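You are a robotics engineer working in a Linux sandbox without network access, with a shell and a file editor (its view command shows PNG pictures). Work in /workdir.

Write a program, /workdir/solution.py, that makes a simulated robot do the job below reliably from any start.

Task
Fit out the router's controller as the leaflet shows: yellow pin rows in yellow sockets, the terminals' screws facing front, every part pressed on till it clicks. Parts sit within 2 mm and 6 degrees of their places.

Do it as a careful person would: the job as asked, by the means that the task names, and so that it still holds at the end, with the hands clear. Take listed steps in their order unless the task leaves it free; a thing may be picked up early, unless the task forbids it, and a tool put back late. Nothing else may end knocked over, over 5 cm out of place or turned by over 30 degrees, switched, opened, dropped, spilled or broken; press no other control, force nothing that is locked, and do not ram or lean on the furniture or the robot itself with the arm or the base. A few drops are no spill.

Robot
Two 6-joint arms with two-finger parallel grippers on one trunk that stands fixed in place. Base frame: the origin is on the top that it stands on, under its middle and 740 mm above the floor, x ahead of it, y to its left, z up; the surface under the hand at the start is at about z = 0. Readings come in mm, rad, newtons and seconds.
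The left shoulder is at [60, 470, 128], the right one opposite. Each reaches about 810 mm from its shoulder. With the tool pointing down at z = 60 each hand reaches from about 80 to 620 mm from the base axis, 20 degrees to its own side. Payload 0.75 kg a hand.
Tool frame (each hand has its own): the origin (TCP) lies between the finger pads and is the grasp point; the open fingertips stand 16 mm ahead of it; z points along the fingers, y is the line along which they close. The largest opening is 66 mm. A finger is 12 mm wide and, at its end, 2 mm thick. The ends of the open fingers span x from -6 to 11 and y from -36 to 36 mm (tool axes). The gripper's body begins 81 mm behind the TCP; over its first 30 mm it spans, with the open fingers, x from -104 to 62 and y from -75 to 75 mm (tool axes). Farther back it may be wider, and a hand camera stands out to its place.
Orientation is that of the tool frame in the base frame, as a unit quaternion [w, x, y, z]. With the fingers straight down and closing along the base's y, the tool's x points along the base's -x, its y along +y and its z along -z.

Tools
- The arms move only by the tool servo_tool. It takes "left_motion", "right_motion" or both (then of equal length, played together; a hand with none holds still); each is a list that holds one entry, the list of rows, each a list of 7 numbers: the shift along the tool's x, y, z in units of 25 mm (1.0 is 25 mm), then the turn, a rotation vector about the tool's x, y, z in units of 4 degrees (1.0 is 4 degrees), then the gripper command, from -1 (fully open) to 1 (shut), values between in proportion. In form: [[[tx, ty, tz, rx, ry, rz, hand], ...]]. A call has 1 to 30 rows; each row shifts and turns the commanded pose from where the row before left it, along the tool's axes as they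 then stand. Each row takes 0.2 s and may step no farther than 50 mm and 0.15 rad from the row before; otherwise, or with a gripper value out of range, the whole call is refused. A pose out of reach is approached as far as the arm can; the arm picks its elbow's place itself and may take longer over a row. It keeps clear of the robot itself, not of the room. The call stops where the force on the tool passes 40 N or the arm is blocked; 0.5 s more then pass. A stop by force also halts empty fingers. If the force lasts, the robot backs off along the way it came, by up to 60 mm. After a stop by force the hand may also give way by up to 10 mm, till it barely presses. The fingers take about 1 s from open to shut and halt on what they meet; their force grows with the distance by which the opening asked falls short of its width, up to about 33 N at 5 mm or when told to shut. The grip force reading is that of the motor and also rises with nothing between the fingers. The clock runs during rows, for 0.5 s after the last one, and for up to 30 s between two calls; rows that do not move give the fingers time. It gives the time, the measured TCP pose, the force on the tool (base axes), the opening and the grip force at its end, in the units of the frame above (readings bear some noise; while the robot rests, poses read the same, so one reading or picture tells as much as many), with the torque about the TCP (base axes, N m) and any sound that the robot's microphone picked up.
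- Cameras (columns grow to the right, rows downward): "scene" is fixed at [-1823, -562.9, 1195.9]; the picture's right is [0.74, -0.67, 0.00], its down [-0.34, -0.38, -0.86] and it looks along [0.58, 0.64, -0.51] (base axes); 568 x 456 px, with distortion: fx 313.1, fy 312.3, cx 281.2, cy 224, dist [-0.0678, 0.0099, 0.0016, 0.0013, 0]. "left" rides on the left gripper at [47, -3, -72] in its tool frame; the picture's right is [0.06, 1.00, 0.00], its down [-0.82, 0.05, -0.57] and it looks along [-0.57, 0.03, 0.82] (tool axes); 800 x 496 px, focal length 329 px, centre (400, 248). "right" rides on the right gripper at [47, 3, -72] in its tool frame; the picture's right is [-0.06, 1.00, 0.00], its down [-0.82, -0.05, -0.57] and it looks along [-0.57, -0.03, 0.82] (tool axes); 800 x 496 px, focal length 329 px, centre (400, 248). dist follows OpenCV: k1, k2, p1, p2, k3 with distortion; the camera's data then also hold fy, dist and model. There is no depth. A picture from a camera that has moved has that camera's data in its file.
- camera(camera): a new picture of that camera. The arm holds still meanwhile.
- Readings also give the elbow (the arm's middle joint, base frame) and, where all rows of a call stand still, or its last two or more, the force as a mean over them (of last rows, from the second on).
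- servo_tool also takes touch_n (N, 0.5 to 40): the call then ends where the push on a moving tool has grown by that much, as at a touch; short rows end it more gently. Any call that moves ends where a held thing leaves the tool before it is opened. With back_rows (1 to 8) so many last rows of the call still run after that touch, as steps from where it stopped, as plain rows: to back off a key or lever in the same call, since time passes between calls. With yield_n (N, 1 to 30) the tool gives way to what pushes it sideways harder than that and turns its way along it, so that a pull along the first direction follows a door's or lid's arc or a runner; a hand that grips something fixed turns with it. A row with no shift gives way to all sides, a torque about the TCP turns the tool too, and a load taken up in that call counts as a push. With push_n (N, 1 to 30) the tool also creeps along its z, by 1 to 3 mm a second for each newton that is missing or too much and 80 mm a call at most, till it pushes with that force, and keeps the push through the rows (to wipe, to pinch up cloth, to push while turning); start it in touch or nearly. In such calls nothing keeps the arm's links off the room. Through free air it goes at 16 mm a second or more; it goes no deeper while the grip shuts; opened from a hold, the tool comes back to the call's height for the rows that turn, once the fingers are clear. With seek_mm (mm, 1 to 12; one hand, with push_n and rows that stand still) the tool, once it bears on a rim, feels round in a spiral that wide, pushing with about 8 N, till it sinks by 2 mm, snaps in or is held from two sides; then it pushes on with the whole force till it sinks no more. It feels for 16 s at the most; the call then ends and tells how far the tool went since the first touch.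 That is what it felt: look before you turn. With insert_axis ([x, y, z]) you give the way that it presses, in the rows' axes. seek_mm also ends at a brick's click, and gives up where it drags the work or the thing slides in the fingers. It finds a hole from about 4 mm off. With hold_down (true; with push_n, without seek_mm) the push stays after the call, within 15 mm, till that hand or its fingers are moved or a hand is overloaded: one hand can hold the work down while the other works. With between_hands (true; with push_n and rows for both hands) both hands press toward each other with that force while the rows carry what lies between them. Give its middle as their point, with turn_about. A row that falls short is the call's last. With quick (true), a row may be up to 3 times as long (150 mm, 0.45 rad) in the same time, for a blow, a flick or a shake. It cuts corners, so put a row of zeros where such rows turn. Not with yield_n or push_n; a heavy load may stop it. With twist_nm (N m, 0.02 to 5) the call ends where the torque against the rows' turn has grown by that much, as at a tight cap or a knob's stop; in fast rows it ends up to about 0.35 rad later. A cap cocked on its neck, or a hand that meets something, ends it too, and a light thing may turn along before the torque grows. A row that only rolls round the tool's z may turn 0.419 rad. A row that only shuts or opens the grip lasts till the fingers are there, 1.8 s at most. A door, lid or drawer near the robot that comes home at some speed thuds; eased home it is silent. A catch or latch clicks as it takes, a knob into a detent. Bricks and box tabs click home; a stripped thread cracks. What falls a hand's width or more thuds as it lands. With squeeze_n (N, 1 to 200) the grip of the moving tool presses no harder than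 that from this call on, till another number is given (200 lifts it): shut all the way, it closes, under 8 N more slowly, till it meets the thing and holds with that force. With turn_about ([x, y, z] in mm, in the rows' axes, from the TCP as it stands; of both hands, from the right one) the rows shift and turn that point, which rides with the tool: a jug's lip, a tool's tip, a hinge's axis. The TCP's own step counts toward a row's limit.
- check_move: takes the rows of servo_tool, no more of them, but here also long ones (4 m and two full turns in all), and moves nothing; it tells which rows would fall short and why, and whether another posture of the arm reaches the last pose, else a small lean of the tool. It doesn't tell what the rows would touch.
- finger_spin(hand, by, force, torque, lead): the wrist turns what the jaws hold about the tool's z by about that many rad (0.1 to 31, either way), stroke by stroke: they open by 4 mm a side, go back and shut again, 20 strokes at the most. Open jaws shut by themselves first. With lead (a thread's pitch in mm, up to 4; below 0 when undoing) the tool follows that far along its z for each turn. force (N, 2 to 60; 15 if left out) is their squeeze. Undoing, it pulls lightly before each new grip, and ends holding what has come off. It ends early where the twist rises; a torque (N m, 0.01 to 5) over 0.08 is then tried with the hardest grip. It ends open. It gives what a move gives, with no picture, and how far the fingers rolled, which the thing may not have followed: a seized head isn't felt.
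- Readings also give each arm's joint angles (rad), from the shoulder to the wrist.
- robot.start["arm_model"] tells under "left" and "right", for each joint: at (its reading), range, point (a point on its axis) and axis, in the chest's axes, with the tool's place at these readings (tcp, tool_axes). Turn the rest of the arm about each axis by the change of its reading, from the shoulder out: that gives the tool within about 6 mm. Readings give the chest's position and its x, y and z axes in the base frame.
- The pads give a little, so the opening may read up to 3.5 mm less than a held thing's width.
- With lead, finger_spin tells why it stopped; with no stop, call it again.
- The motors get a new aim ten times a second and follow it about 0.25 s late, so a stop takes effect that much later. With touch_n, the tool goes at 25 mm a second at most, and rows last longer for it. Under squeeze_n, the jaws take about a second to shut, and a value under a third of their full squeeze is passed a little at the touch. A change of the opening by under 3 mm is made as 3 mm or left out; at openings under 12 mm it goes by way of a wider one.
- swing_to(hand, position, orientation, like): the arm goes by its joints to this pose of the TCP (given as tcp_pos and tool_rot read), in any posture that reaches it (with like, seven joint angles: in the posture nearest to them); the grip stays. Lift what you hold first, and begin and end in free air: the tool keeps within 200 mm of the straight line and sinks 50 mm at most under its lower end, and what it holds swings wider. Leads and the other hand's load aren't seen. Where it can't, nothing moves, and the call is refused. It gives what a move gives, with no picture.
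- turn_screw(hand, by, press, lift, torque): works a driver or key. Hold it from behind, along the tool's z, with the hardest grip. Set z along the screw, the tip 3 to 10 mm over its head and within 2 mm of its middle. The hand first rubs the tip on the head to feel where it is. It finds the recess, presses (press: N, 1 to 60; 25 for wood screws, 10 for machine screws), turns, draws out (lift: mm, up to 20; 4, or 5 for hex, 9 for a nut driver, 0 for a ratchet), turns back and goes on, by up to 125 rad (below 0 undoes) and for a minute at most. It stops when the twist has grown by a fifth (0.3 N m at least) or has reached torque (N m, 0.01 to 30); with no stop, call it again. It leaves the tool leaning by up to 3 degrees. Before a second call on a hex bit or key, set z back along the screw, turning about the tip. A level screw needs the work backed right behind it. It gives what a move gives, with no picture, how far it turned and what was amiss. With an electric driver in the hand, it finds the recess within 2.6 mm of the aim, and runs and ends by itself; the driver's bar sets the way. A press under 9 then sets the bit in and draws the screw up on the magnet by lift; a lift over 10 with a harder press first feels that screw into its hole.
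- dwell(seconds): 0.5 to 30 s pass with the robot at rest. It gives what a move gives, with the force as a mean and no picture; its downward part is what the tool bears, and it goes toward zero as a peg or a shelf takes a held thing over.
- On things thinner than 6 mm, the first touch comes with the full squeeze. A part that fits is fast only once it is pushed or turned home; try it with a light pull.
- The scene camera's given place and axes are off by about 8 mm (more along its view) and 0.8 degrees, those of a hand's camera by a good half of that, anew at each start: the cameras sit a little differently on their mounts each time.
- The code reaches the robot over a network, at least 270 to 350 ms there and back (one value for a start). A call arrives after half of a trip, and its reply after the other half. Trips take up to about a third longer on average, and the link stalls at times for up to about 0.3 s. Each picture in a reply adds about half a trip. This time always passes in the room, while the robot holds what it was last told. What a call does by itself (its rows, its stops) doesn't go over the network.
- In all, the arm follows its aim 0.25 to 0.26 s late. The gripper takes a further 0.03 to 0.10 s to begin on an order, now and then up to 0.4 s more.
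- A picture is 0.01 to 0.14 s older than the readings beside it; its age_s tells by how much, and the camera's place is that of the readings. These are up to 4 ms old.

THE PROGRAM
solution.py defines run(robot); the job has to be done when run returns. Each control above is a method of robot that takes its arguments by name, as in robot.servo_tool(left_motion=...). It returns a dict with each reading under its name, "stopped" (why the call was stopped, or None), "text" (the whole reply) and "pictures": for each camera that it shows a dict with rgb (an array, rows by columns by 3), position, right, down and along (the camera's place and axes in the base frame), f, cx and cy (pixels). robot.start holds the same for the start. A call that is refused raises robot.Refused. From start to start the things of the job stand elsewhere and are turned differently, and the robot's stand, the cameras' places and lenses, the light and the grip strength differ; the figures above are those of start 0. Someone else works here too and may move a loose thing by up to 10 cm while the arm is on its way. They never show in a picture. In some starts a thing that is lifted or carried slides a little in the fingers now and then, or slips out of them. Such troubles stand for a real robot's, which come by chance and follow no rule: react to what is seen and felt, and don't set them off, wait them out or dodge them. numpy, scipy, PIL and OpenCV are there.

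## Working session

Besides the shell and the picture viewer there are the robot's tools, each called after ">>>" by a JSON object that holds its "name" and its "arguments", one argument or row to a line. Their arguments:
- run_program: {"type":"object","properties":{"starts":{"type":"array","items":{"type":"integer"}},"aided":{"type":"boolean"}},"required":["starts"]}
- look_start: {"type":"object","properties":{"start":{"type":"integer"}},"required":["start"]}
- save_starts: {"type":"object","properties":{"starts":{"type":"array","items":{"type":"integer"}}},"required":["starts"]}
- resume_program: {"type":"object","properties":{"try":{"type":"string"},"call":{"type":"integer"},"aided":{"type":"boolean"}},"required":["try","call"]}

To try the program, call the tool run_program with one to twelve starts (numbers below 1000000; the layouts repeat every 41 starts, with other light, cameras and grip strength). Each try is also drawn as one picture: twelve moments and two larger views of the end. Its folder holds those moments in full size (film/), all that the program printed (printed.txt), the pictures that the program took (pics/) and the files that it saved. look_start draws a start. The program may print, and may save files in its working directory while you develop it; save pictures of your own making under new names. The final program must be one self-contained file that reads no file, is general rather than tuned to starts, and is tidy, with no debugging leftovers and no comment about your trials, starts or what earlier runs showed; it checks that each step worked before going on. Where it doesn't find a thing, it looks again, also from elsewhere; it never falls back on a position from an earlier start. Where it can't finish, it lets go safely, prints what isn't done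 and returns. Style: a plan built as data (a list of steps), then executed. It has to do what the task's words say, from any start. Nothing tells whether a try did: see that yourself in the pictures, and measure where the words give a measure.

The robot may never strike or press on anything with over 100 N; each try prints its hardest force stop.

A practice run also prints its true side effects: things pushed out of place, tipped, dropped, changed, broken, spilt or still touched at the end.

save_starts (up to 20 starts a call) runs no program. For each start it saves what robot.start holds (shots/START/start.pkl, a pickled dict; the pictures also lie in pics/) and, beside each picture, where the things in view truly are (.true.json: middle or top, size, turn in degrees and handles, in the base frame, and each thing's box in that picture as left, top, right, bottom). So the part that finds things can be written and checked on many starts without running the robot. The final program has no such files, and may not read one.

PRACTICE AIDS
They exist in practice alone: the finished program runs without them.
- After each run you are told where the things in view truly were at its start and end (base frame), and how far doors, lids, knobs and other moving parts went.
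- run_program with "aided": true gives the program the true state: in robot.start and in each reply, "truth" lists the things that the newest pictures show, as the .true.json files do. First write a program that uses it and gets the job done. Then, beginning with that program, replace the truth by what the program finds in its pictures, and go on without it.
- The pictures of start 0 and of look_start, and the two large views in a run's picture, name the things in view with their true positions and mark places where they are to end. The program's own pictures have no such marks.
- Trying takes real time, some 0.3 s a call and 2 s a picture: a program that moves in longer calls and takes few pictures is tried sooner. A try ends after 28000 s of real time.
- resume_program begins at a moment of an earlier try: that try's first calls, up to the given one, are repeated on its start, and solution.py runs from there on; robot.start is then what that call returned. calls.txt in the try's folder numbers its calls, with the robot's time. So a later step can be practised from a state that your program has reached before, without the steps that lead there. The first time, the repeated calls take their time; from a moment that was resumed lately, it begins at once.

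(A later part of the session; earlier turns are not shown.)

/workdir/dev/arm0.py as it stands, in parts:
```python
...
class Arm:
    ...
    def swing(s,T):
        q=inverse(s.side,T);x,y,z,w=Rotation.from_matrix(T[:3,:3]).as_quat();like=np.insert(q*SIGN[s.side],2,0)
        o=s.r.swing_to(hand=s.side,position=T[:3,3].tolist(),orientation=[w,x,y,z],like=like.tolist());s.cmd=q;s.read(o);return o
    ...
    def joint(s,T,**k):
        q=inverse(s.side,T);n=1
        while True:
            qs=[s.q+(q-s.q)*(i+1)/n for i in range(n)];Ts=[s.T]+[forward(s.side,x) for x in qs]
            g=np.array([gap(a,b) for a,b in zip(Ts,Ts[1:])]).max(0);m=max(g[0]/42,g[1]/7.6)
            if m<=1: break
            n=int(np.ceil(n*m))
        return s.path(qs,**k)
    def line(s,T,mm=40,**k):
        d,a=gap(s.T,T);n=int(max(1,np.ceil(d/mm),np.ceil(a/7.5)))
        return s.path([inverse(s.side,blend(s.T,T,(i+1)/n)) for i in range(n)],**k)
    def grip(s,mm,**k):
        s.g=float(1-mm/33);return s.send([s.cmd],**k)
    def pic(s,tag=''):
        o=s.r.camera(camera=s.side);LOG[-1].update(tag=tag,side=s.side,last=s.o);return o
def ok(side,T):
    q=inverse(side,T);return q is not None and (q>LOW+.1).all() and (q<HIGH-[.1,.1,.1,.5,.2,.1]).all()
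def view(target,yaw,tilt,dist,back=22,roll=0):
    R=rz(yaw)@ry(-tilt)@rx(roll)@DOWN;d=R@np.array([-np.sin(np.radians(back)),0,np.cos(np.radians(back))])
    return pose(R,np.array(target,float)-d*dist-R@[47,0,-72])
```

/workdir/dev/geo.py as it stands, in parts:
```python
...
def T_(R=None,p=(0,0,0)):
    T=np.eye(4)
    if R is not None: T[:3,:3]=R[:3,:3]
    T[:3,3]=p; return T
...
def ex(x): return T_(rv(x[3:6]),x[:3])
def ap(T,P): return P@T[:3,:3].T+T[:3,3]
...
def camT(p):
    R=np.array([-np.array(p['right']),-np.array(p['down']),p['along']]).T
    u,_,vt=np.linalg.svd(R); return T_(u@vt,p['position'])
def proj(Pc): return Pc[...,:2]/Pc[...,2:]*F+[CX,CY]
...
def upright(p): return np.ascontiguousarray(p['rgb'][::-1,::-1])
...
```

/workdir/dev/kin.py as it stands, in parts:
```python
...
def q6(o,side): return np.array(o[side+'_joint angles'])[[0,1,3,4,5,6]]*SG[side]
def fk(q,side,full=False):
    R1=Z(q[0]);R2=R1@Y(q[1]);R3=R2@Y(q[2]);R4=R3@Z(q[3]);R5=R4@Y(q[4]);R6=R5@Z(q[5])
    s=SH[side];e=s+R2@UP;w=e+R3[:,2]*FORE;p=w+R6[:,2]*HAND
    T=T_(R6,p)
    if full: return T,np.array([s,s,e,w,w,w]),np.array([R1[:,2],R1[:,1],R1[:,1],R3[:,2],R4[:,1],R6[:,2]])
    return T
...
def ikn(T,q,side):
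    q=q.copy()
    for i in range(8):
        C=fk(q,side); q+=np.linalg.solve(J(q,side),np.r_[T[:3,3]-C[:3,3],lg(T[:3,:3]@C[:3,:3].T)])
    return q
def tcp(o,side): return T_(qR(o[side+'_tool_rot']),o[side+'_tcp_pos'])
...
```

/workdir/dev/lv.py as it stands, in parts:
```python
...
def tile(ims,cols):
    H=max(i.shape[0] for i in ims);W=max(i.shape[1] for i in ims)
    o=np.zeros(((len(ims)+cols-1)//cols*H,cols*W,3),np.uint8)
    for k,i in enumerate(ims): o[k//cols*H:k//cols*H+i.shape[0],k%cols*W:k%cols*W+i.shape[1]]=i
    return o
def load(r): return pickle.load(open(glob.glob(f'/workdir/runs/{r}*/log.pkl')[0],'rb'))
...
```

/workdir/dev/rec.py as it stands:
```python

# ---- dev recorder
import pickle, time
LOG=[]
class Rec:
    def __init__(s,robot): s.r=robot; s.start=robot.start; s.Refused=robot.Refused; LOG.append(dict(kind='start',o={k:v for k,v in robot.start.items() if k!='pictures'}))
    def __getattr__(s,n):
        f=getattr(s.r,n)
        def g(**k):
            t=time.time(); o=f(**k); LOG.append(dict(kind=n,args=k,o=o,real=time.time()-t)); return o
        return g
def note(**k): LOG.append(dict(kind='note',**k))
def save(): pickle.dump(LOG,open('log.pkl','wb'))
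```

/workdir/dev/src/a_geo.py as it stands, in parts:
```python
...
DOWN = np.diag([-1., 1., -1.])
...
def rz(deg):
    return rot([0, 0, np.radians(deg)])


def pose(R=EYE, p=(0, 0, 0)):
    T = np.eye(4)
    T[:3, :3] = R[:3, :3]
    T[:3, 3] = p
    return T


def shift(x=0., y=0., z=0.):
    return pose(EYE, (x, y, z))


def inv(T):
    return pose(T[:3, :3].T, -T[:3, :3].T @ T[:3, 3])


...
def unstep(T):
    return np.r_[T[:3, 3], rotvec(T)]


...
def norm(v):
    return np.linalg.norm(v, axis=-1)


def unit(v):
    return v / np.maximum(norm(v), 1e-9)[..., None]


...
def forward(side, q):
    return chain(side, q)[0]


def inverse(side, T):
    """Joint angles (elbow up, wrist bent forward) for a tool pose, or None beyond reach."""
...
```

View /tmp/v/a.png

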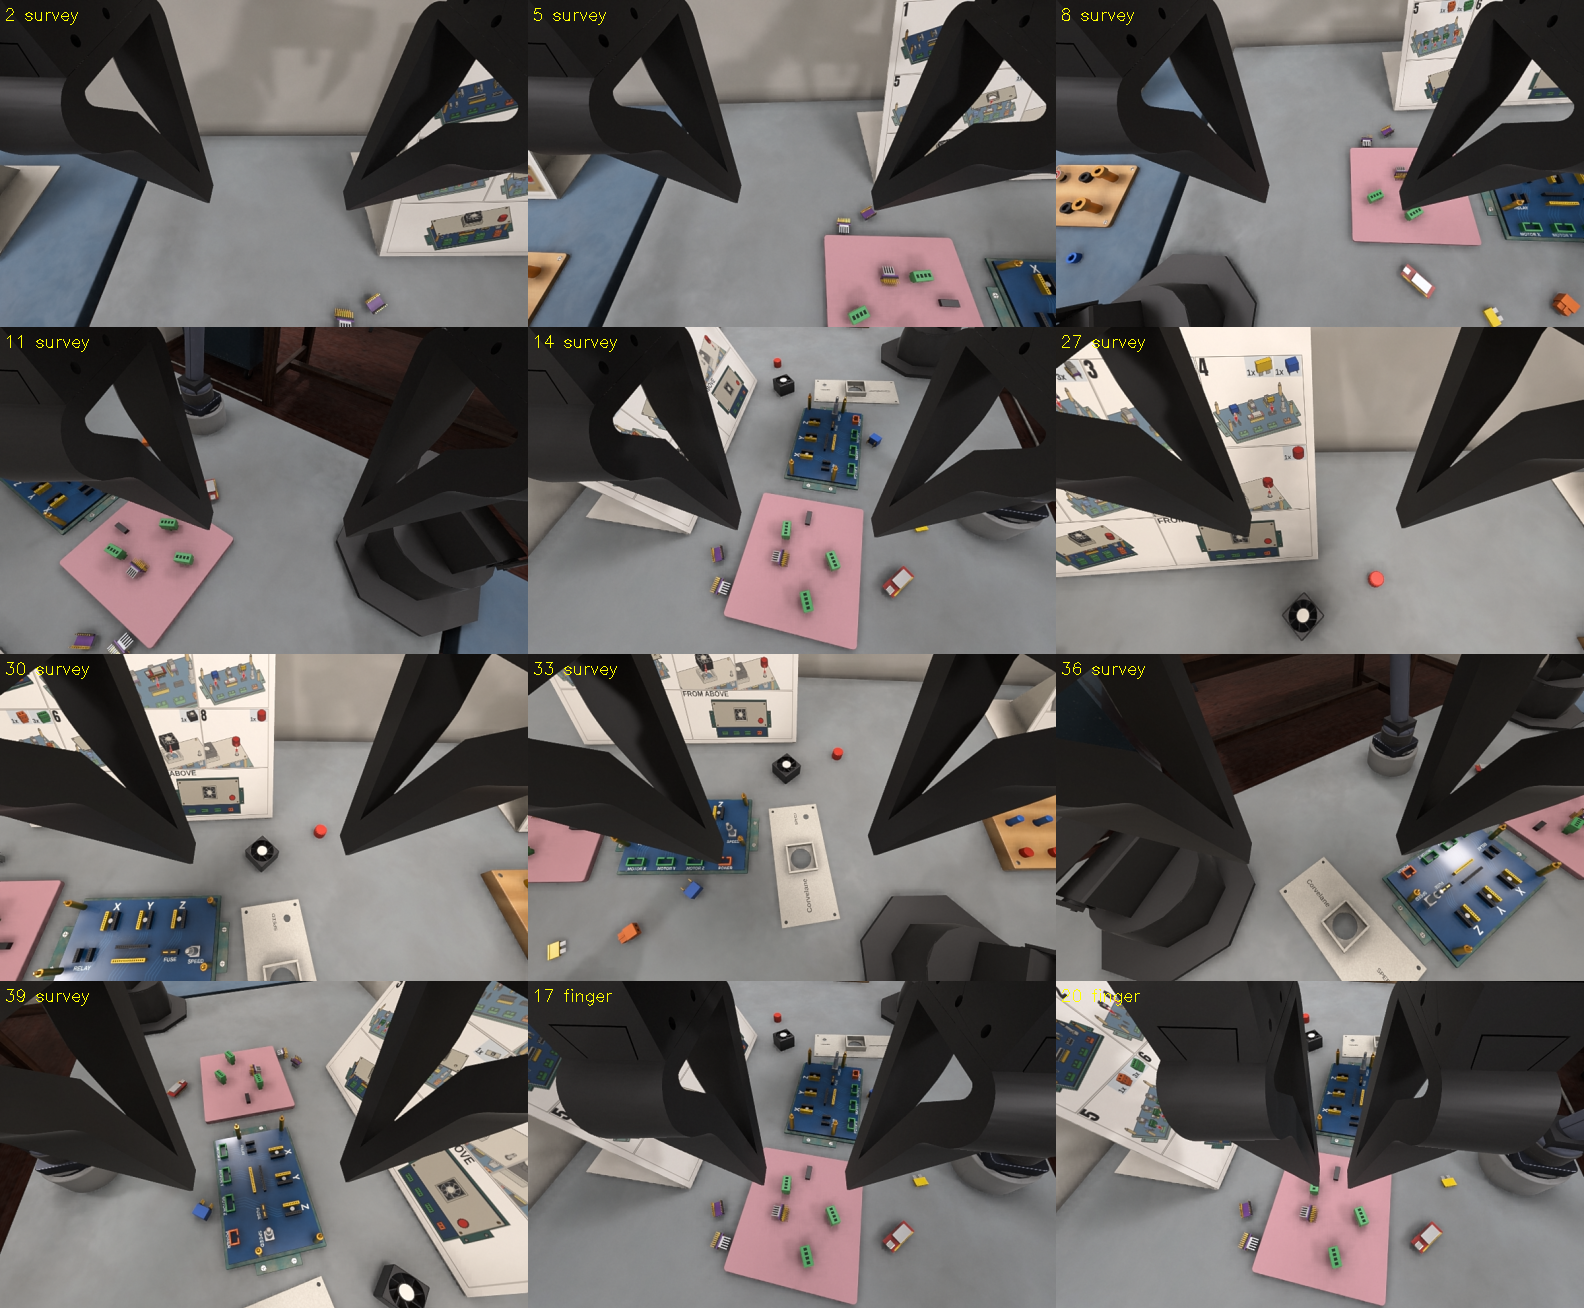

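View /tmp/v/b.png

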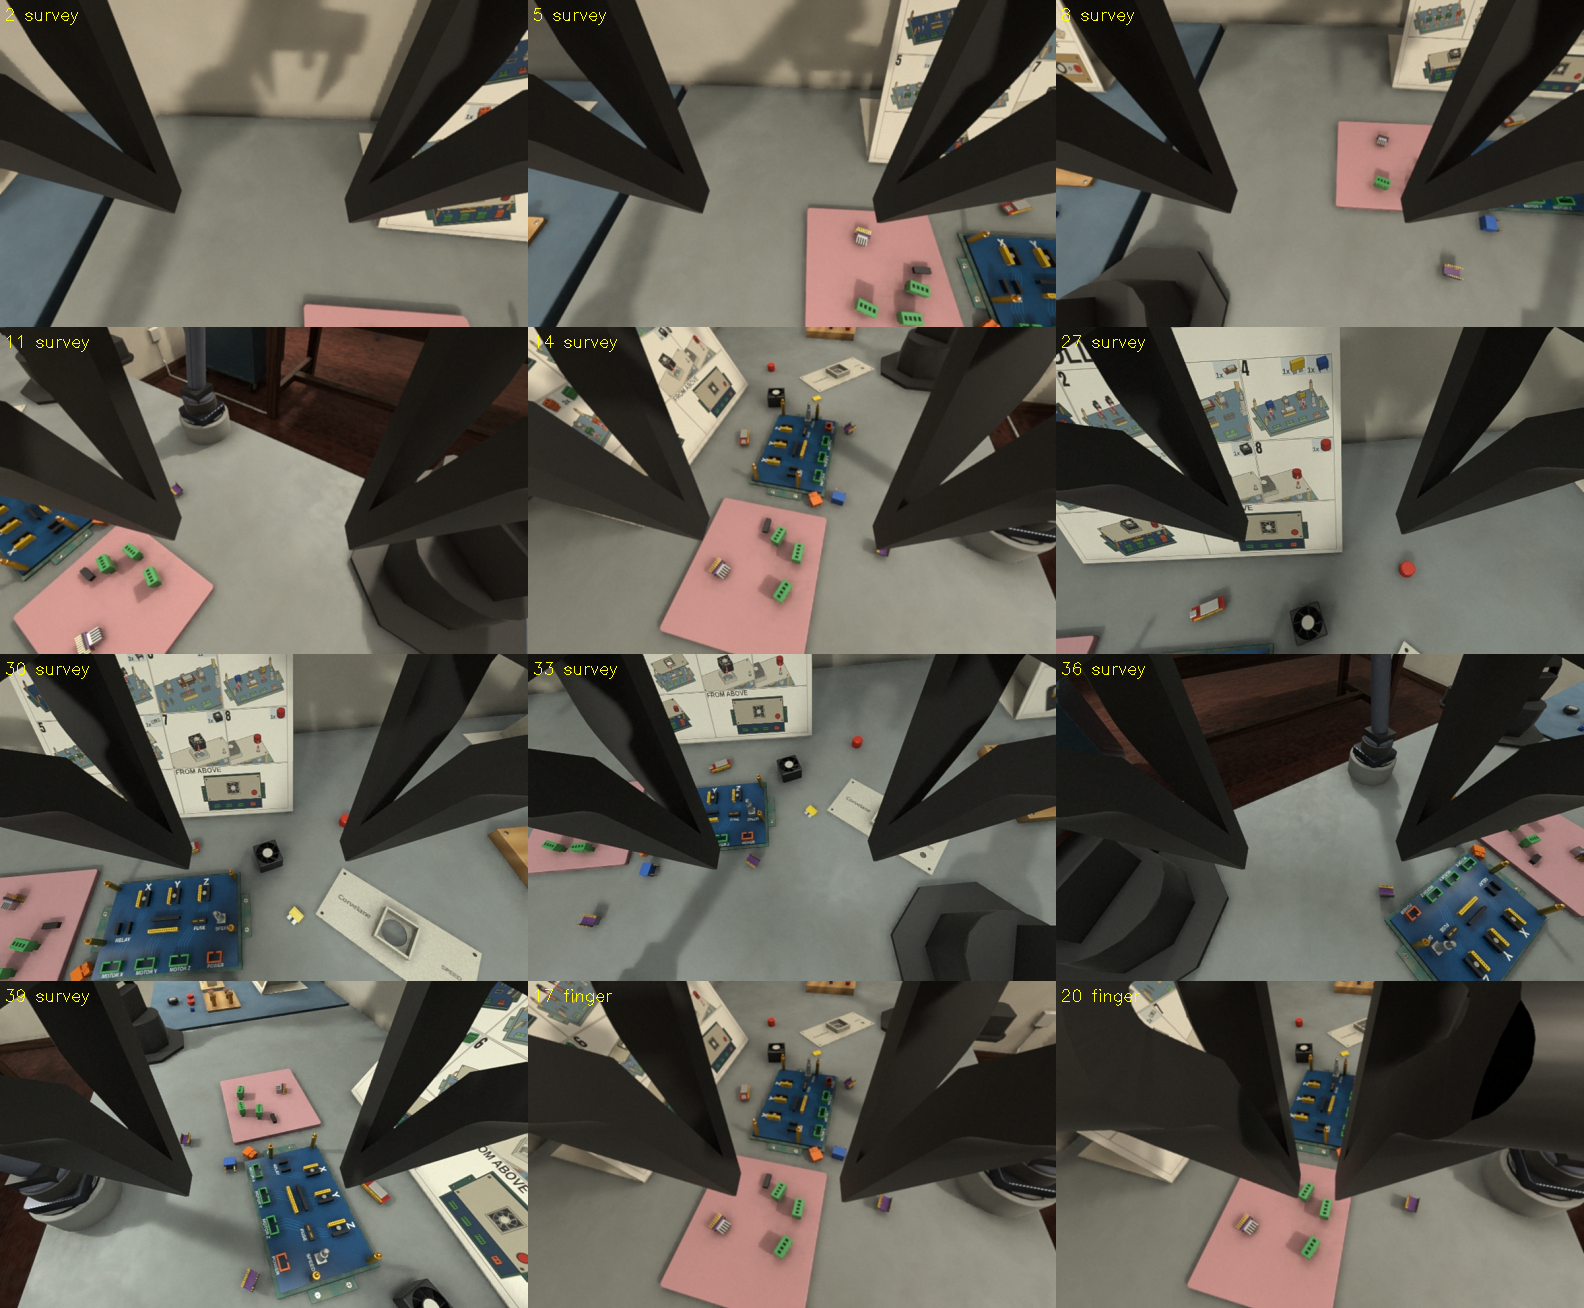

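```bash
cd /workdir/dev; cat > e2.py <<'E'

def axes(z,y):
    z=unit(np.array(z,float));y=np.array(y,float);y=unit(y-z*(y@z));return np.array([np.cross(y,z),y,z]).T
def check(a,T,tag):
    x=unstep(inv(forward(a.side,a.cmd))@T)
    o=a.r.check_move(**{a.side+'_motion':[[[*(x[:3]/25).tolist(),*(x[3:]/np.radians(4)).tolist(),a.g]]]});print(tag,'->',o['text'].replace('\n',' | ')[:420])
def run(robot):
    robot=Rec(robot);L,R=Arm(robot,'left'),Arm(robot,'right')
    try:
        R.swing(pose(DOWN,(250,-250,280)));L.swing(pose(DOWN,(250,250,280)))
        P=np.array([190,10,150.])
        R.joint(pose(axes((0,1,0),(1,0,0)),P-[0,60,-40]));print(R.q)
        R.grip(40)
        for roll in (0,90,-90,180,45):
            T=pose(axes((0,1,0),(1,0,0))@rz(roll),P);print(roll,inverse('right',T))
            if not ok('right',T): continue
            R.joint(T)
            for yaw,tilt in ((-90,-10),(-90,15)):
                V=view(P-[0,15,0],yaw,tilt,165,back=18)
                if not ok('left',V): print('no');continue
                L.joint(V);L.pic('other');LOG[-1]['other']=R.o
            L.joint(pose(rz(-90)@DOWN,(200,150,280)))
        # facing
        R.joint(pose(axes((0,1,0),(1,0,0)),P));R.grip(20)
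        for y in ((0,0,1),(0,0,-1)):
            T=pose(axes((0,-1,0),y),P+[0,120,0]);print(y,inverse('left',T))
            if ok('left',T): break
        L.joint(shift(0,0,60)@T);L.joint(T);L.grip(40)
        for d in (60,40,32,24,16,8,0): check(L,pose(T,P+[0,d,0]),f'facing {d}')
        L.line(pose(T,P+[0,60,0]));L.pic('face');R.pic('face')
        L.line(pose(T,P+[0,26,0]),mm=10);L.pic('face');R.pic('face')
        L.grip(14);print(L.o['text']);L.pic('face');R.pic('face');L.grip(40)
        L.line(T)
        # right angle
        R.joint(pose(axes((0,1,-1),(1,0,0)),P))
        for y in ((0,1,-1),(0,-1,1)):
            T=pose(axes((0,-1,-1),y),P);print(y,inverse('left',T))
            if ok('left',T): break
        L.joint(T@shift(0,0,-90))
        for d in (60,40,32,24,16,8,0): check(L,T@shift(0,0,-d)@shift(0,10,0),f'vee {d}')
        L.line(T@shift(0,10,-50));L.pic('face');R.pic('face')
    finally: save()
E
cat src/a_geo.py rec.py arm0.py e2.py > ../solution.py
```

```text
(no output)
```

>>> {"name": "run_program", "arguments": {
  "starts": [1]
}}

```text
start 1: the program ran to its end; ended at 48 s after 39 calls; force stops 0; side effects: none; picture: runs/008_start1/film.png
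truly, at the start (base frame, mm): stepper driver middle [318.0, 17.0, 7.0], turned 100.0 degrees; processor module middle [324.0, 157.0, 18.0], turned -39.0 degrees; fuse middle [299.0, 301.0, 2.0], turned 44.0 degrees; motor terminal middle [322.0, 105.0, 21.0], turned -117.0 degrees; cover middle [97.0, -255.0, 8.0], turned 147.0 degrees; fan middle [319.0, -274.0, 14.0], turned -85.0 degrees; speed knob middle [400.0, -179.0, 9.0], turned -1.0 degrees; controller leaflet middle [550.0, -163.0, 133.0], turned -86.0 degrees
truly, at the end (base frame, mm): stepper driver middle [182.0, 218.0, 11.0], turned -4.0 degrees; stepper driver middle [278.0, 238.0, 11.0], turned -100.0 degrees; processor module middle [324.0, 157.0, 18.0], turned -39.0 degrees; relay middle [140.0, -16.0, 8.0], turned 28.0 degrees; motor terminal middle [276.0, 134.0, 21.0], turned -81.0 degrees; motor terminal middle [229.0, 165.0, 21.0], turned -107.0 degrees; motor terminal middle [322.0, 105.0, 21.0], turned -117.0 degrees; power terminal middle [238.0, -32.0, 16.0], turned -121.0 degrees; cover middle [97.0, -255.0, 8.0], turned 147.0 degrees; fan middle [319.0, -274.0, 14.0], turned -85.0 degrees; speed knob middle [400.0, -179.0, 9.0], turned -1.0 degrees; controller leaflet middle [550.0, -163.0, 133.0], turned -86.0 degrees
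[1.03910393 0.04076506 2.44525944 2.49363757 0.99709691 0.38288303]
0 [1.13639877 0.28432762 2.26632035 2.63209305 1.04095069 0.27520324]
90 [1.13639877 0.28432762 2.26632035 2.63209305 1.04095069 1.84599956]
-90 [ 1.13639877  0.28432762  2.26632035  2.63209305  1.04095069 -1.29559309]
180 [ 1.13639877  0.28432762  2.26632035  2.63209305  1.04095069 -2.86638942]
45 [1.13639877 0.28432762 2.26632035 2.63209305 1.04095069 1.0606014 ]
(0, 0, 1) [-0.82313006  0.0403933   2.69284236 -2.35106056  1.27533002 -1.85691555]
facing 60 -> every row is in reach
facing 40 -> every row is in reach
facing 32 -> every row is in reach
facing 24 -> every row is in reach
facing 16 -> every row is in reach
facing 8 -> every row is in reach
facing 0 -> every row is in reach
time: 30.2
left_tcp_pos: [191.6, 35.1, 146.3]
left_tool_rot: [0.706, 0.708, 0.004, 0.001]
left_force: [-0.5, 6.3, 5.7]
left_mean force: [-1.85, 8.7, 4.95]
left_moment: [-0.08, 0.06, -0.11]
left_opening: 17.7
left_grip_force: 13.3
left_joint angles: [1.066, 0.213, 0.0, 2.416, 2.585, 1.121, 1.836]
left_elbow: [118.9, 363.1, 409.1]
right_tcp_pos: [189.9, 12.8, 138.3]
right_tool_rot: [-0.495, 0.506, 0.504, 0.494]
right_force: [0.4, -3.9, 0.3]
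right_mean force: [0.08, -4.23, 0.36]
right_moment: [-0.18, -0.01, -0.01]
right_opening: 20.1
right_grip_force: 0.1
right_joint angles: [1.141, 0.314, 0.0, 2.257, 2.641, 1.037, 0.265]
right_elbow: [122.0, -333.9, 395.2]
left joints allow a turn about the tool's z of: [4.887, -1.222]
chest position: [-0.0, -0.0, 128.0]
chest axes: [[1.0, 0.0, 0.0], [0.0, 1.0, 0.0], [0.0, 0.0, 1.0]]
(0, 1, -1) [-1.18351412  0.05167335  1.97925758 -0.66181012  0.44954664 -0.67819499]
vee 60 -> every row is in reach
vee 40 -> every row is in reach
vee 32 -> every row is in reach
vee 24 -> every row is in reach
vee 16 -> every row is in reach
vee 8 -> every row is in reach
vee 0 -> every row is in reach
```

```bash
cd /workdir/dev; python3 lv.py 008 a .66 3 other::.6 face::.6
```

```text
(no output)
```

View /tmp/v/a.png

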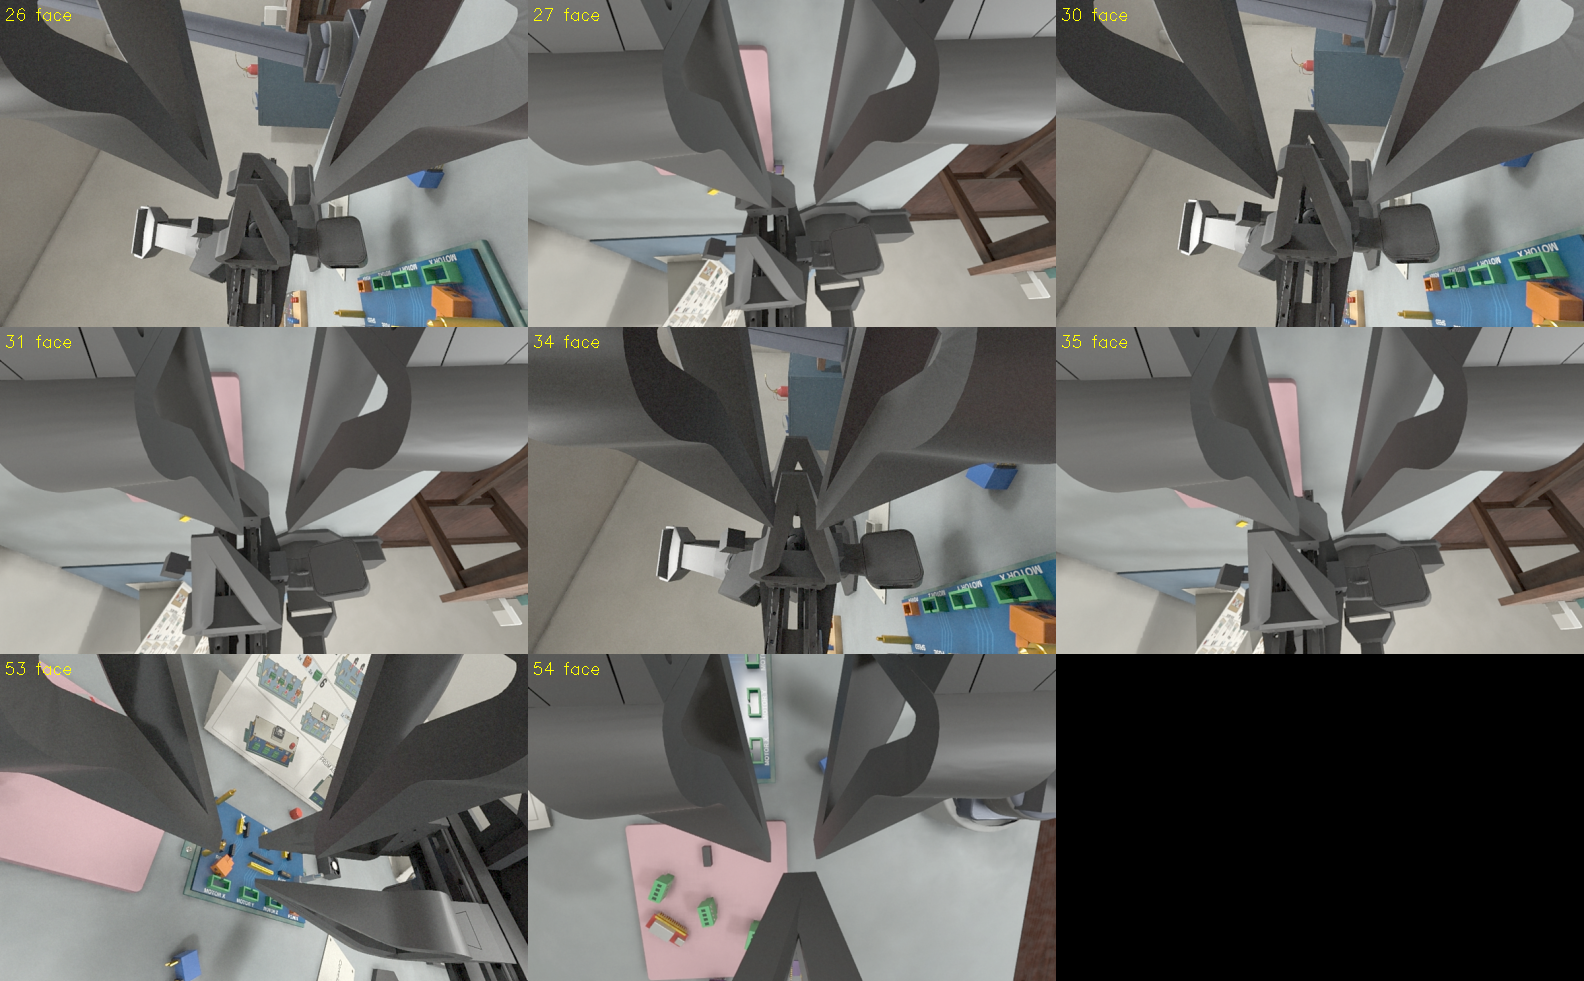

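```bash
cd /workdir/dev; cat > e2.py <<'E'

def axes(z,y):
    z=unit(np.array(z,float));y=np.array(y,float);y=unit(y-z*(y@z));return np.array([np.cross(y,z),y,z]).T
def run(robot):
    robot=Rec(robot);L,R=Arm(robot,'left'),Arm(robot,'right')
    try:
        R.swing(pose(DOWN,(250,-250,280)));L.swing(pose(DOWN,(250,250,280)))
        P=np.array([150,150,125.]);Z=unit(np.array([.1,1,-.25]))
        R.joint(pose(axes(Z,(1,0,0)),P-[0,200,-80]));print(R.q)
        L.joint(pose(rz(-90)@DOWN,(200,250,290)))
        for roll,w in ((0,40),(45,40),(90,40),(135,40),(-45,40),(-90,40),(-135,40),(-165,40),(-165,0),(0,0),(0,66)):
            T=pose(axes(Z,(1,0,0))@rz(roll),P);print(roll,inverse('right',T))
            R.g=1-w/33;R.joint(T)
            for yaw,tilt in ((-95,8),(-95,28)):
                V=view(P-Z*22,yaw,tilt,190,back=15)
                if not ok('left',V): print('no',inverse('left',V));continue
                L.joint(V);L.pic('other');LOG[-1]['other']=R.o
            L.joint(shift(0,30,30)@V)
        R.pic('own')
    finally: save()
E
cat src/a_geo.py rec.py arm0.py e2.py > ../solution.py; cd ..; python3 -c "
from solution import *
P=np.array([150,150,125.]);Z=unit(np.array([.1,1,-.25]))
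print(inverse('right',pose(axes(Z,(1,0,0)),P)))
for yaw,tilt in ((-95,8),(-95,28)):
    V=view(P-Z*22,yaw,tilt,190,back=15);print(V[:3,3],inverse('left',V))
"
```

```text
[1.40672185 0.50928524 1.73639749 2.99277517 0.43482017 0.0954423 ]
[149.41621198 146.36518978 240.448607  ] [-1.26988165 -0.1650598   1.72077912 -0.05304756  1.45667463  0.39081321]
[152.60640389 182.82925011 227.76099012] [-1.09110043 -0.46546191  2.09910132 -0.28634926  1.10326355  0.64406447]
```

```bash
cd /workdir/dev; sed -i 's/\[.1,1,-.25\]/[-.25,1,-.25]/; s/P=np.array(\[150,150,125.\])/P=np.array([190,110,130.])/; s/((-95,8),(-95,28))/((-76,8),(-76,28))/' e2.py; cat src/a_geo.py rec.py arm0.py e2.py > ../solution.py; cd ..; python3 -c "
from solution import *
P=np.array([190,110,130.]);Z=unit(np.array([-.25,1,-.25]))
print(inverse('right',pose(axes(Z,(1,0,0)),P)))
for yaw,tilt in ((-76,8),(-76,28)):
    V=view(P-Z*22,yaw,tilt,190,back=15);print(V[:3,3],inverse('left',V))
"
```

```text
[1.14611504 0.49354373 1.74888573 2.01841133 0.73307066 0.87155548]
[190.90927413 106.40900465 245.32320668] [-1.21736676 -0.00279189  1.5235259  -0.01521183  1.48206177  0.1093783 ]
[182.05412301 141.92507593 232.6355898 ] [-1.17389927 -0.33561377  1.97972546 -0.08407025  1.01520174  0.17934269]
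```

>>> {"name": "run_program", "arguments": {
  "starts": [1]
}}

```text
start 1: the program ran to its end; ended at 105 s after 72 calls; force stops 0; side effects: none; picture: runs/009_start1/film.png
truly, at the start (base frame, mm): stepper driver middle [318.0, 17.0, 7.0], turned 100.0 degrees; processor module middle [324.0, 157.0, 18.0], turned -39.0 degrees; fuse middle [299.0, 301.0, 2.0], turned 44.0 degrees; motor terminal middle [322.0, 105.0, 21.0], turned -117.0 degrees; cover middle [97.0, -255.0, 8.0], turned 147.0 degrees; fan middle [319.0, -274.0, 14.0], turned -85.0 degrees; speed knob middle [400.0, -179.0, 9.0], turned -1.0 degrees; controller leaflet middle [550.0, -163.0, 133.0], turned -86.0 degrees
truly, at the end (base frame, mm): stepper driver middle [182.0, 218.0, 11.0], turned -4.0 degrees; stepper driver middle [318.0, 17.0, 7.0], turned 100.0 degrees; processor module middle [324.0, 157.0, 18.0], turned -39.0 degrees; relay middle [140.0, -16.0, 8.0], turned 28.0 degrees; fuse middle [299.0, 301.0, 2.0], turned 44.0 degrees; motor terminal middle [229.0, 165.0, 21.0], turned -107.0 degrees; motor terminal middle [322.0, 105.0, 21.0], turned -117.0 degrees; power terminal middle [238.0, -32.0, 16.0], turned -121.0 degrees; cover middle [97.0, -255.0, 8.0], turned 147.0 degrees
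[ 0.82437166 -0.12362172  2.33729018  1.70768749  0.95872475  1.03441734]
0 [1.14611504 0.49354373 1.74888573 2.01841133 0.73307066 0.87155548]
45 [1.14611504 0.49354373 1.74888573 2.01841133 0.73307066 1.65695365]
90 [1.14611504 0.49354373 1.74888573 2.01841133 0.73307066 2.44235181]
135 [ 1.14611504  0.49354373  1.74888573  2.01841133  0.73307066 -3.05543533]
-45 [1.14611504 0.49354373 1.74888573 2.01841133 0.73307066 0.08615732]
-90 [ 1.14611504  0.49354373  1.74888573  2.01841133  0.73307066 -0.69924084]
-135 [ 1.14611504  0.49354373  1.74888573  2.01841133  0.73307066 -1.48463901]
-165 [ 1.14611504  0.49354373  1.74888573  2.01841133  0.73307066 -2.00823778]
-165 [ 1.14611504  0.49354373  1.74888573  2.01841133  0.73307066 -2.00823778]
0 [1.14611504 0.49354373 1.74888573 2.01841133 0.73307066 0.87155548]
0 [1.14611504 0.49354373 1.74888573 2.01841133 0.73307066 0.87155548]
```

```bash
cd /workdir/dev; python3 lv.py 009 a .8 4 other:150,150,650,496:.6
```

```text
(no output)
```

View /tmp/v/a.png

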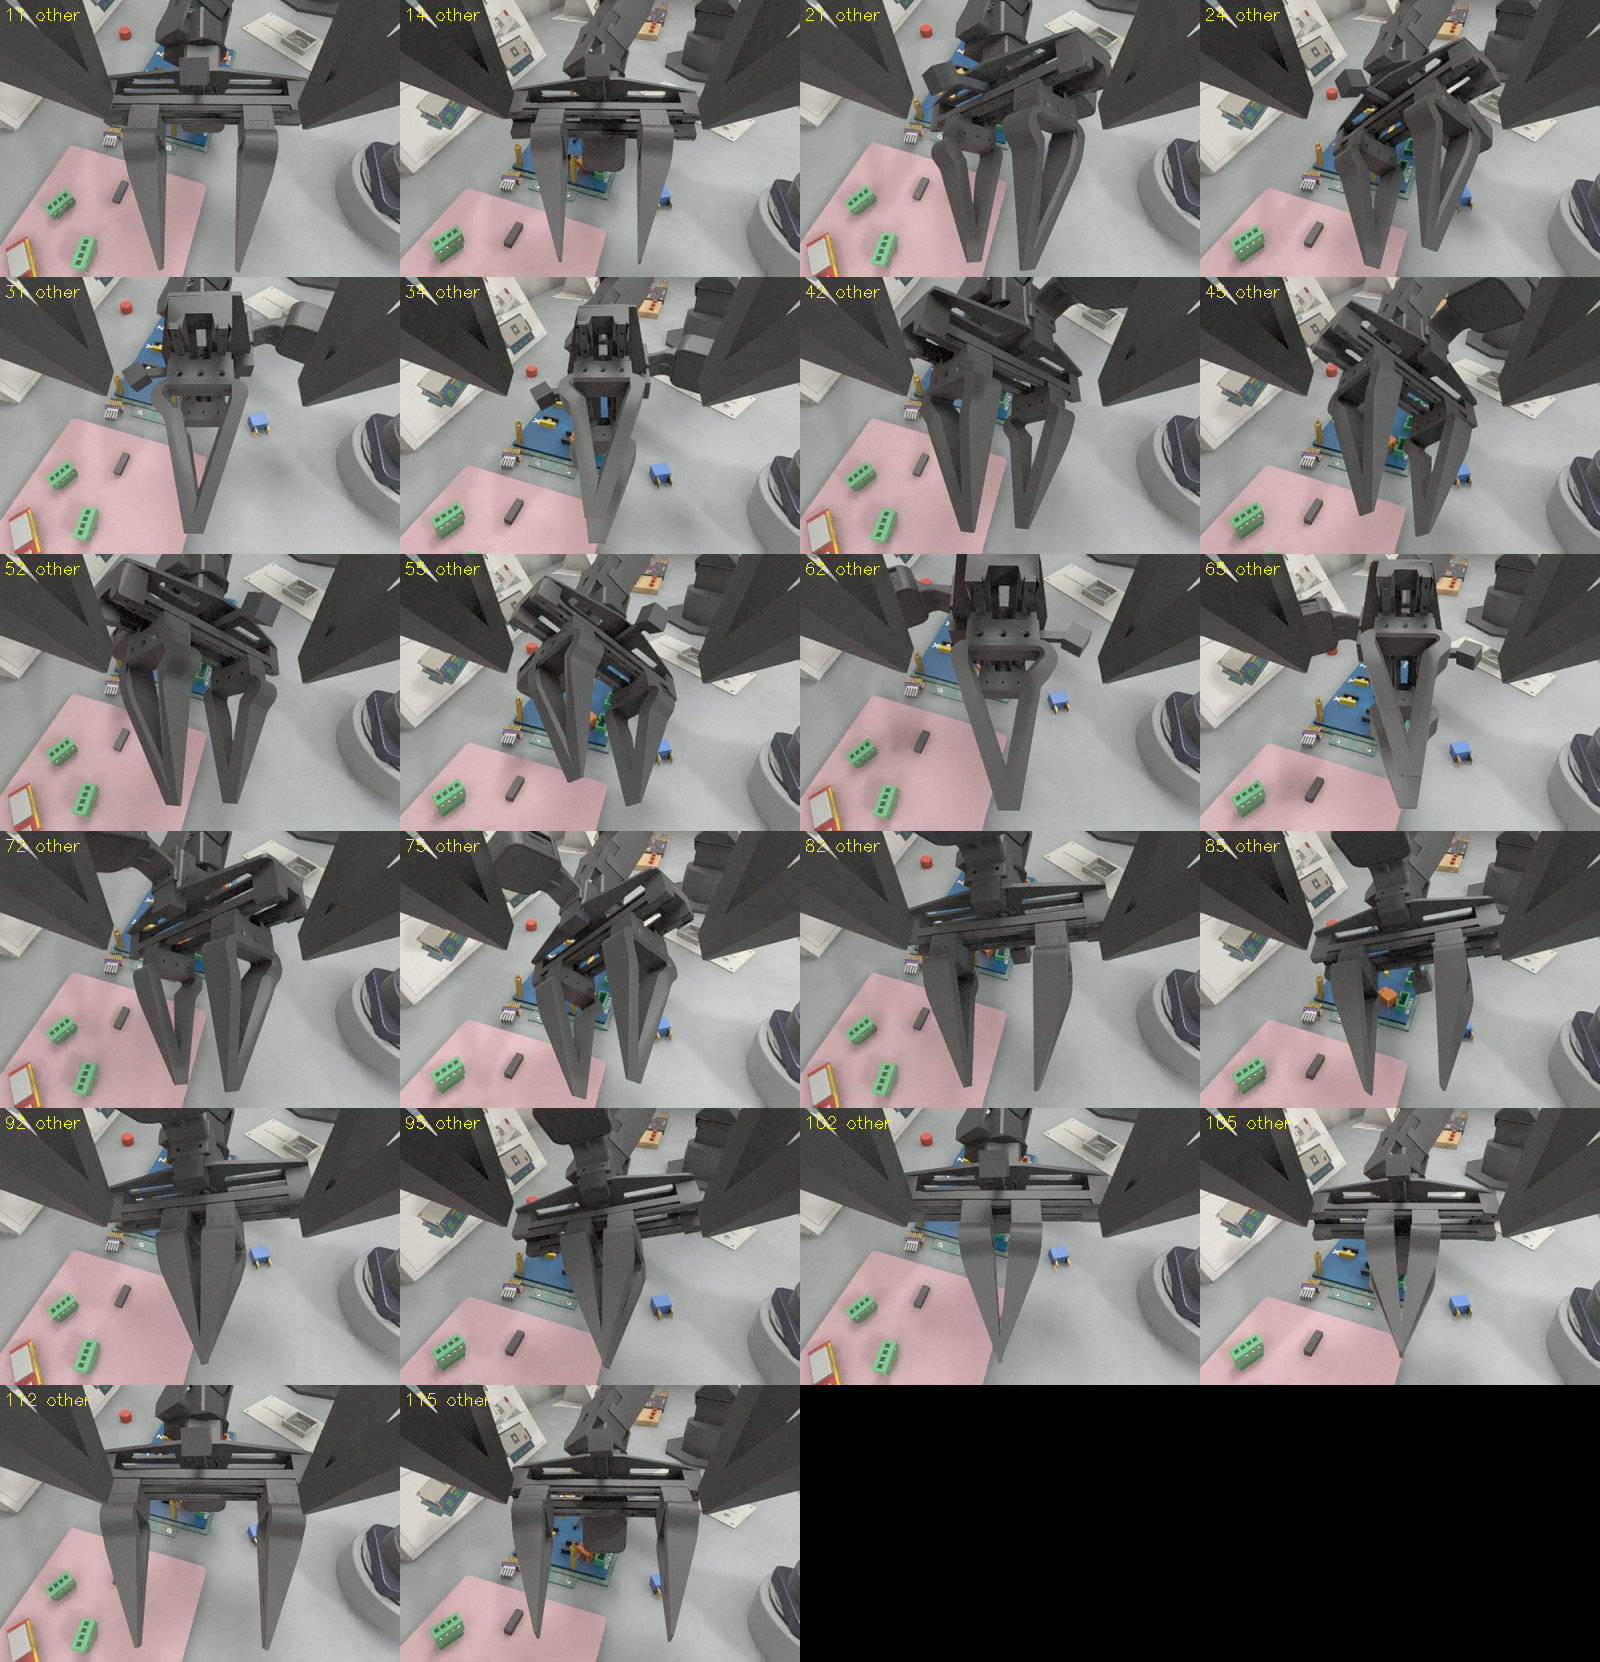

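```bash
cd /workdir/dev; cat > t12.py <<'E'
from kin import *
from lv import load
from scipy.optimize import least_squares
L=load('009');x,MM=pickle.load(open('cal1.pkl','rb'))
def cam(p,last,side):
    y=x[0 if side=='right' else 12:];q=ikn(camT(p)@inv(MM[side]),q6(last,side),side)
    return fk(q+y[:6]*.01,side)@MM[side]@ex(np.r_[y[6:9],y[9:12]*.01])
V=[]
for i,e in enumerate(L):
    if e.get('tag')=='other':
        p=e['o']['pictures']['left'];o=e['last'];q=ikn(tcp(o,'right'),q6(o,'right'),'right')
        V.append((i,cv2.GaussianBlur(upright(p).astype(np.float32),(0,0),.6),inv(cam(p,o,'left'))@fk(q+x[:6]*.01,'right'),o['right_opening']))
ZB=-45
def verts(p,w,s):
    zt,xa,xb,yi,yo,xa1,xb1,yi1,yo1=p[:9]
    return np.array([[X,s*(w/2+Yy),z] for z,xs,ys in ((zt,(xa,xb),(yi,yo)),(ZB,(xa1,xb1),(yi1,yo1))) for X in xs for Yy in ys])
p=np.array([16,-6,6,0,2,-18,24,3,18.]);g=np.zeros(6);c=np.zeros((len(V),6));cm=np.zeros(3)
def TT(T,g,c,cm): return T_(None,cm)@T@ex(np.r_[0,g[1],0,g[3:]*.01])@ex(np.r_[c[:3],c[3:]*.01])
for rng in (9,6,4,3,2,2):
    obs=[]
    for k,(i,im,T,w) in enumerate(V):
        Tk=TT(T,g,c[k],cm);H={s:proj(ap(Tk,verts(p,w,s))) for s in (-1,1)};A=[];B=[];S=[];t=[];uv=[];N=[]
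        for s in (-1,1):
            h=cv2.convexHull(H[s].astype(np.float32),returnPoints=False)[:,0];oh=cv2.convexHull(H[-s].astype(np.float32))
            for a,b in zip(h,np.roll(h,-1)):
                if a>3 and b>3: continue
                d=H[s][b]-H[s][a];l=np.linalg.norm(d);n=np.array([d[1],-d[0]])/l
                if n@(H[s][a]-H[s].mean(0))<0:n=-n
                for u in np.arange(2,l-2,2 if l<30 else 4)/l:
                    pt=H[s][a]+u*d
                    if cv2.pointPolygonTest(oh,tuple(map(float,pt)),True)>-4 or pt[1]>485: continue
                    A.append(a);B.append(b);S.append(s);t.append(u);uv.append(pt);N.append(n)
        uv=np.array(uv);N=np.array(N);ts=np.arange(-rng-1,rng+1.01,.25)
        pr=cv2.remap(im.mean(2),*np.moveaxis((uv[:,None]+ts[None,:,None]*N[:,None]).astype(np.float32),2,0),cv2.INTER_CUBIC)
        d=pr[:,4:]-pr[:,:-4];j=d.argmax(1);ok=(d.max(1)>20)&(j>0)&(j<d.shape[1]-1)
        obs.append((np.array(A)[ok],np.array(B)[ok],np.array(S)[ok],(uv+ts[2:-2][j][:,None]*N)[ok]))
    def res(z):
        r=[]
        for k,((i,im,T,w),(A,B,S,uv)) in enumerate(zip(V,obs)):
            Tk=TT(T,z[9:15],z[18+6*k:24+6*k],z[15:18]);H=np.array([proj(ap(Tk,verts(z,w,s))) for s in (-1,1)]);a=H[(S+1)//2,A];d=H[(S+1)//2,B]-a
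            r.append((d[:,0]*(uv-a)[:,1]-d[:,1]*(uv-a)[:,0])/np.linalg.norm(d,axis=1))
        return np.concatenate(r+[z[18:]*np.tile([1,1,1,3,3,3],len(V)),z[9:18]*.1])
    z=least_squares(res,np.r_[p,g,cm,c.ravel()],loss='soft_l1',f_scale=.5,max_nfev=8).x;p,g,cm,c=z[:9],z[9:15],z[15:18],z[18:].reshape(-1,6)
    print(p,g,cm,np.median(np.abs(res(z))))
ims=[]
for k,(i,im,T,w) in enumerate(V):
    if k%2: continue
    o=cv2.resize((255*(im[240:496,270:530,::-1]/255)**.6).astype(np.uint8),None,fx=1.5,fy=1.5)
    for s in (-1,1): cv2.polylines(o,[cv2.convexHull(((proj(ap(TT(T,g,c[k],cm),verts(p,w,s)))-[270,240])*1.5+.25).round().astype(np.int32))],True,(0,255,255))
    ims.append(o)
cv2.imwrite('/tmp/v/a.png',tile(ims,4));print(c.std(0))
E
time python3 t12.py
```

```text
[ 15.    -2.66   7.81   0.2    1.7  -21.42  22.54   5.62  25.63] [-0.   -0.03  0.    0.67  2.35  0.52] [ 2.01  0.12 -3.09] 0.49021117572623707
[ 14.74  -1.66   8.2   -0.19   1.25 -22.19  21.78   5.75  27.56] [-0.    0.04 -0.    0.24  2.61 -0.22] [ 2.27 -0.4  -4.33] 0.2716022346445684
[ 16.56  -1.44   7.94  -1.07   0.44 -24.73  20.1    5.37  27.58] [ 0.    0.01 -0.    0.33  0.05 -0.2 ] [ 2.42 -5.66 -9.47] 0.15215056802566274
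[ 16.74  -1.47   7.93  -1.06   0.44 -24.78  20.09   5.41  27.66] [-0.    0.03 -0.    0.29  0.1  -0.2 ] [ 2.42 -5.76 -9.31] 0.1989730862129072
[ 16.25  -1.46   7.95  -1.07   0.41 -24.63  19.89   5.35  27.49] [-0.    0.04  0.    0.27  0.04 -0.22] [ 2.42 -5.43 -9.68] 0.19074083360919353
[ 16.12  -1.48   7.94  -1.06   0.41 -24.59  19.85   5.33  27.45] [ 0.    0.03  0.    0.27  0.03 -0.2 ] [ 2.42 -5.3  -9.72] 0.21273441525767245
[0.84 0.37 0.4  0.99 0.74 0.34]
real	0m10.382s
user	0m13.834s
sys	0m0.156s
```

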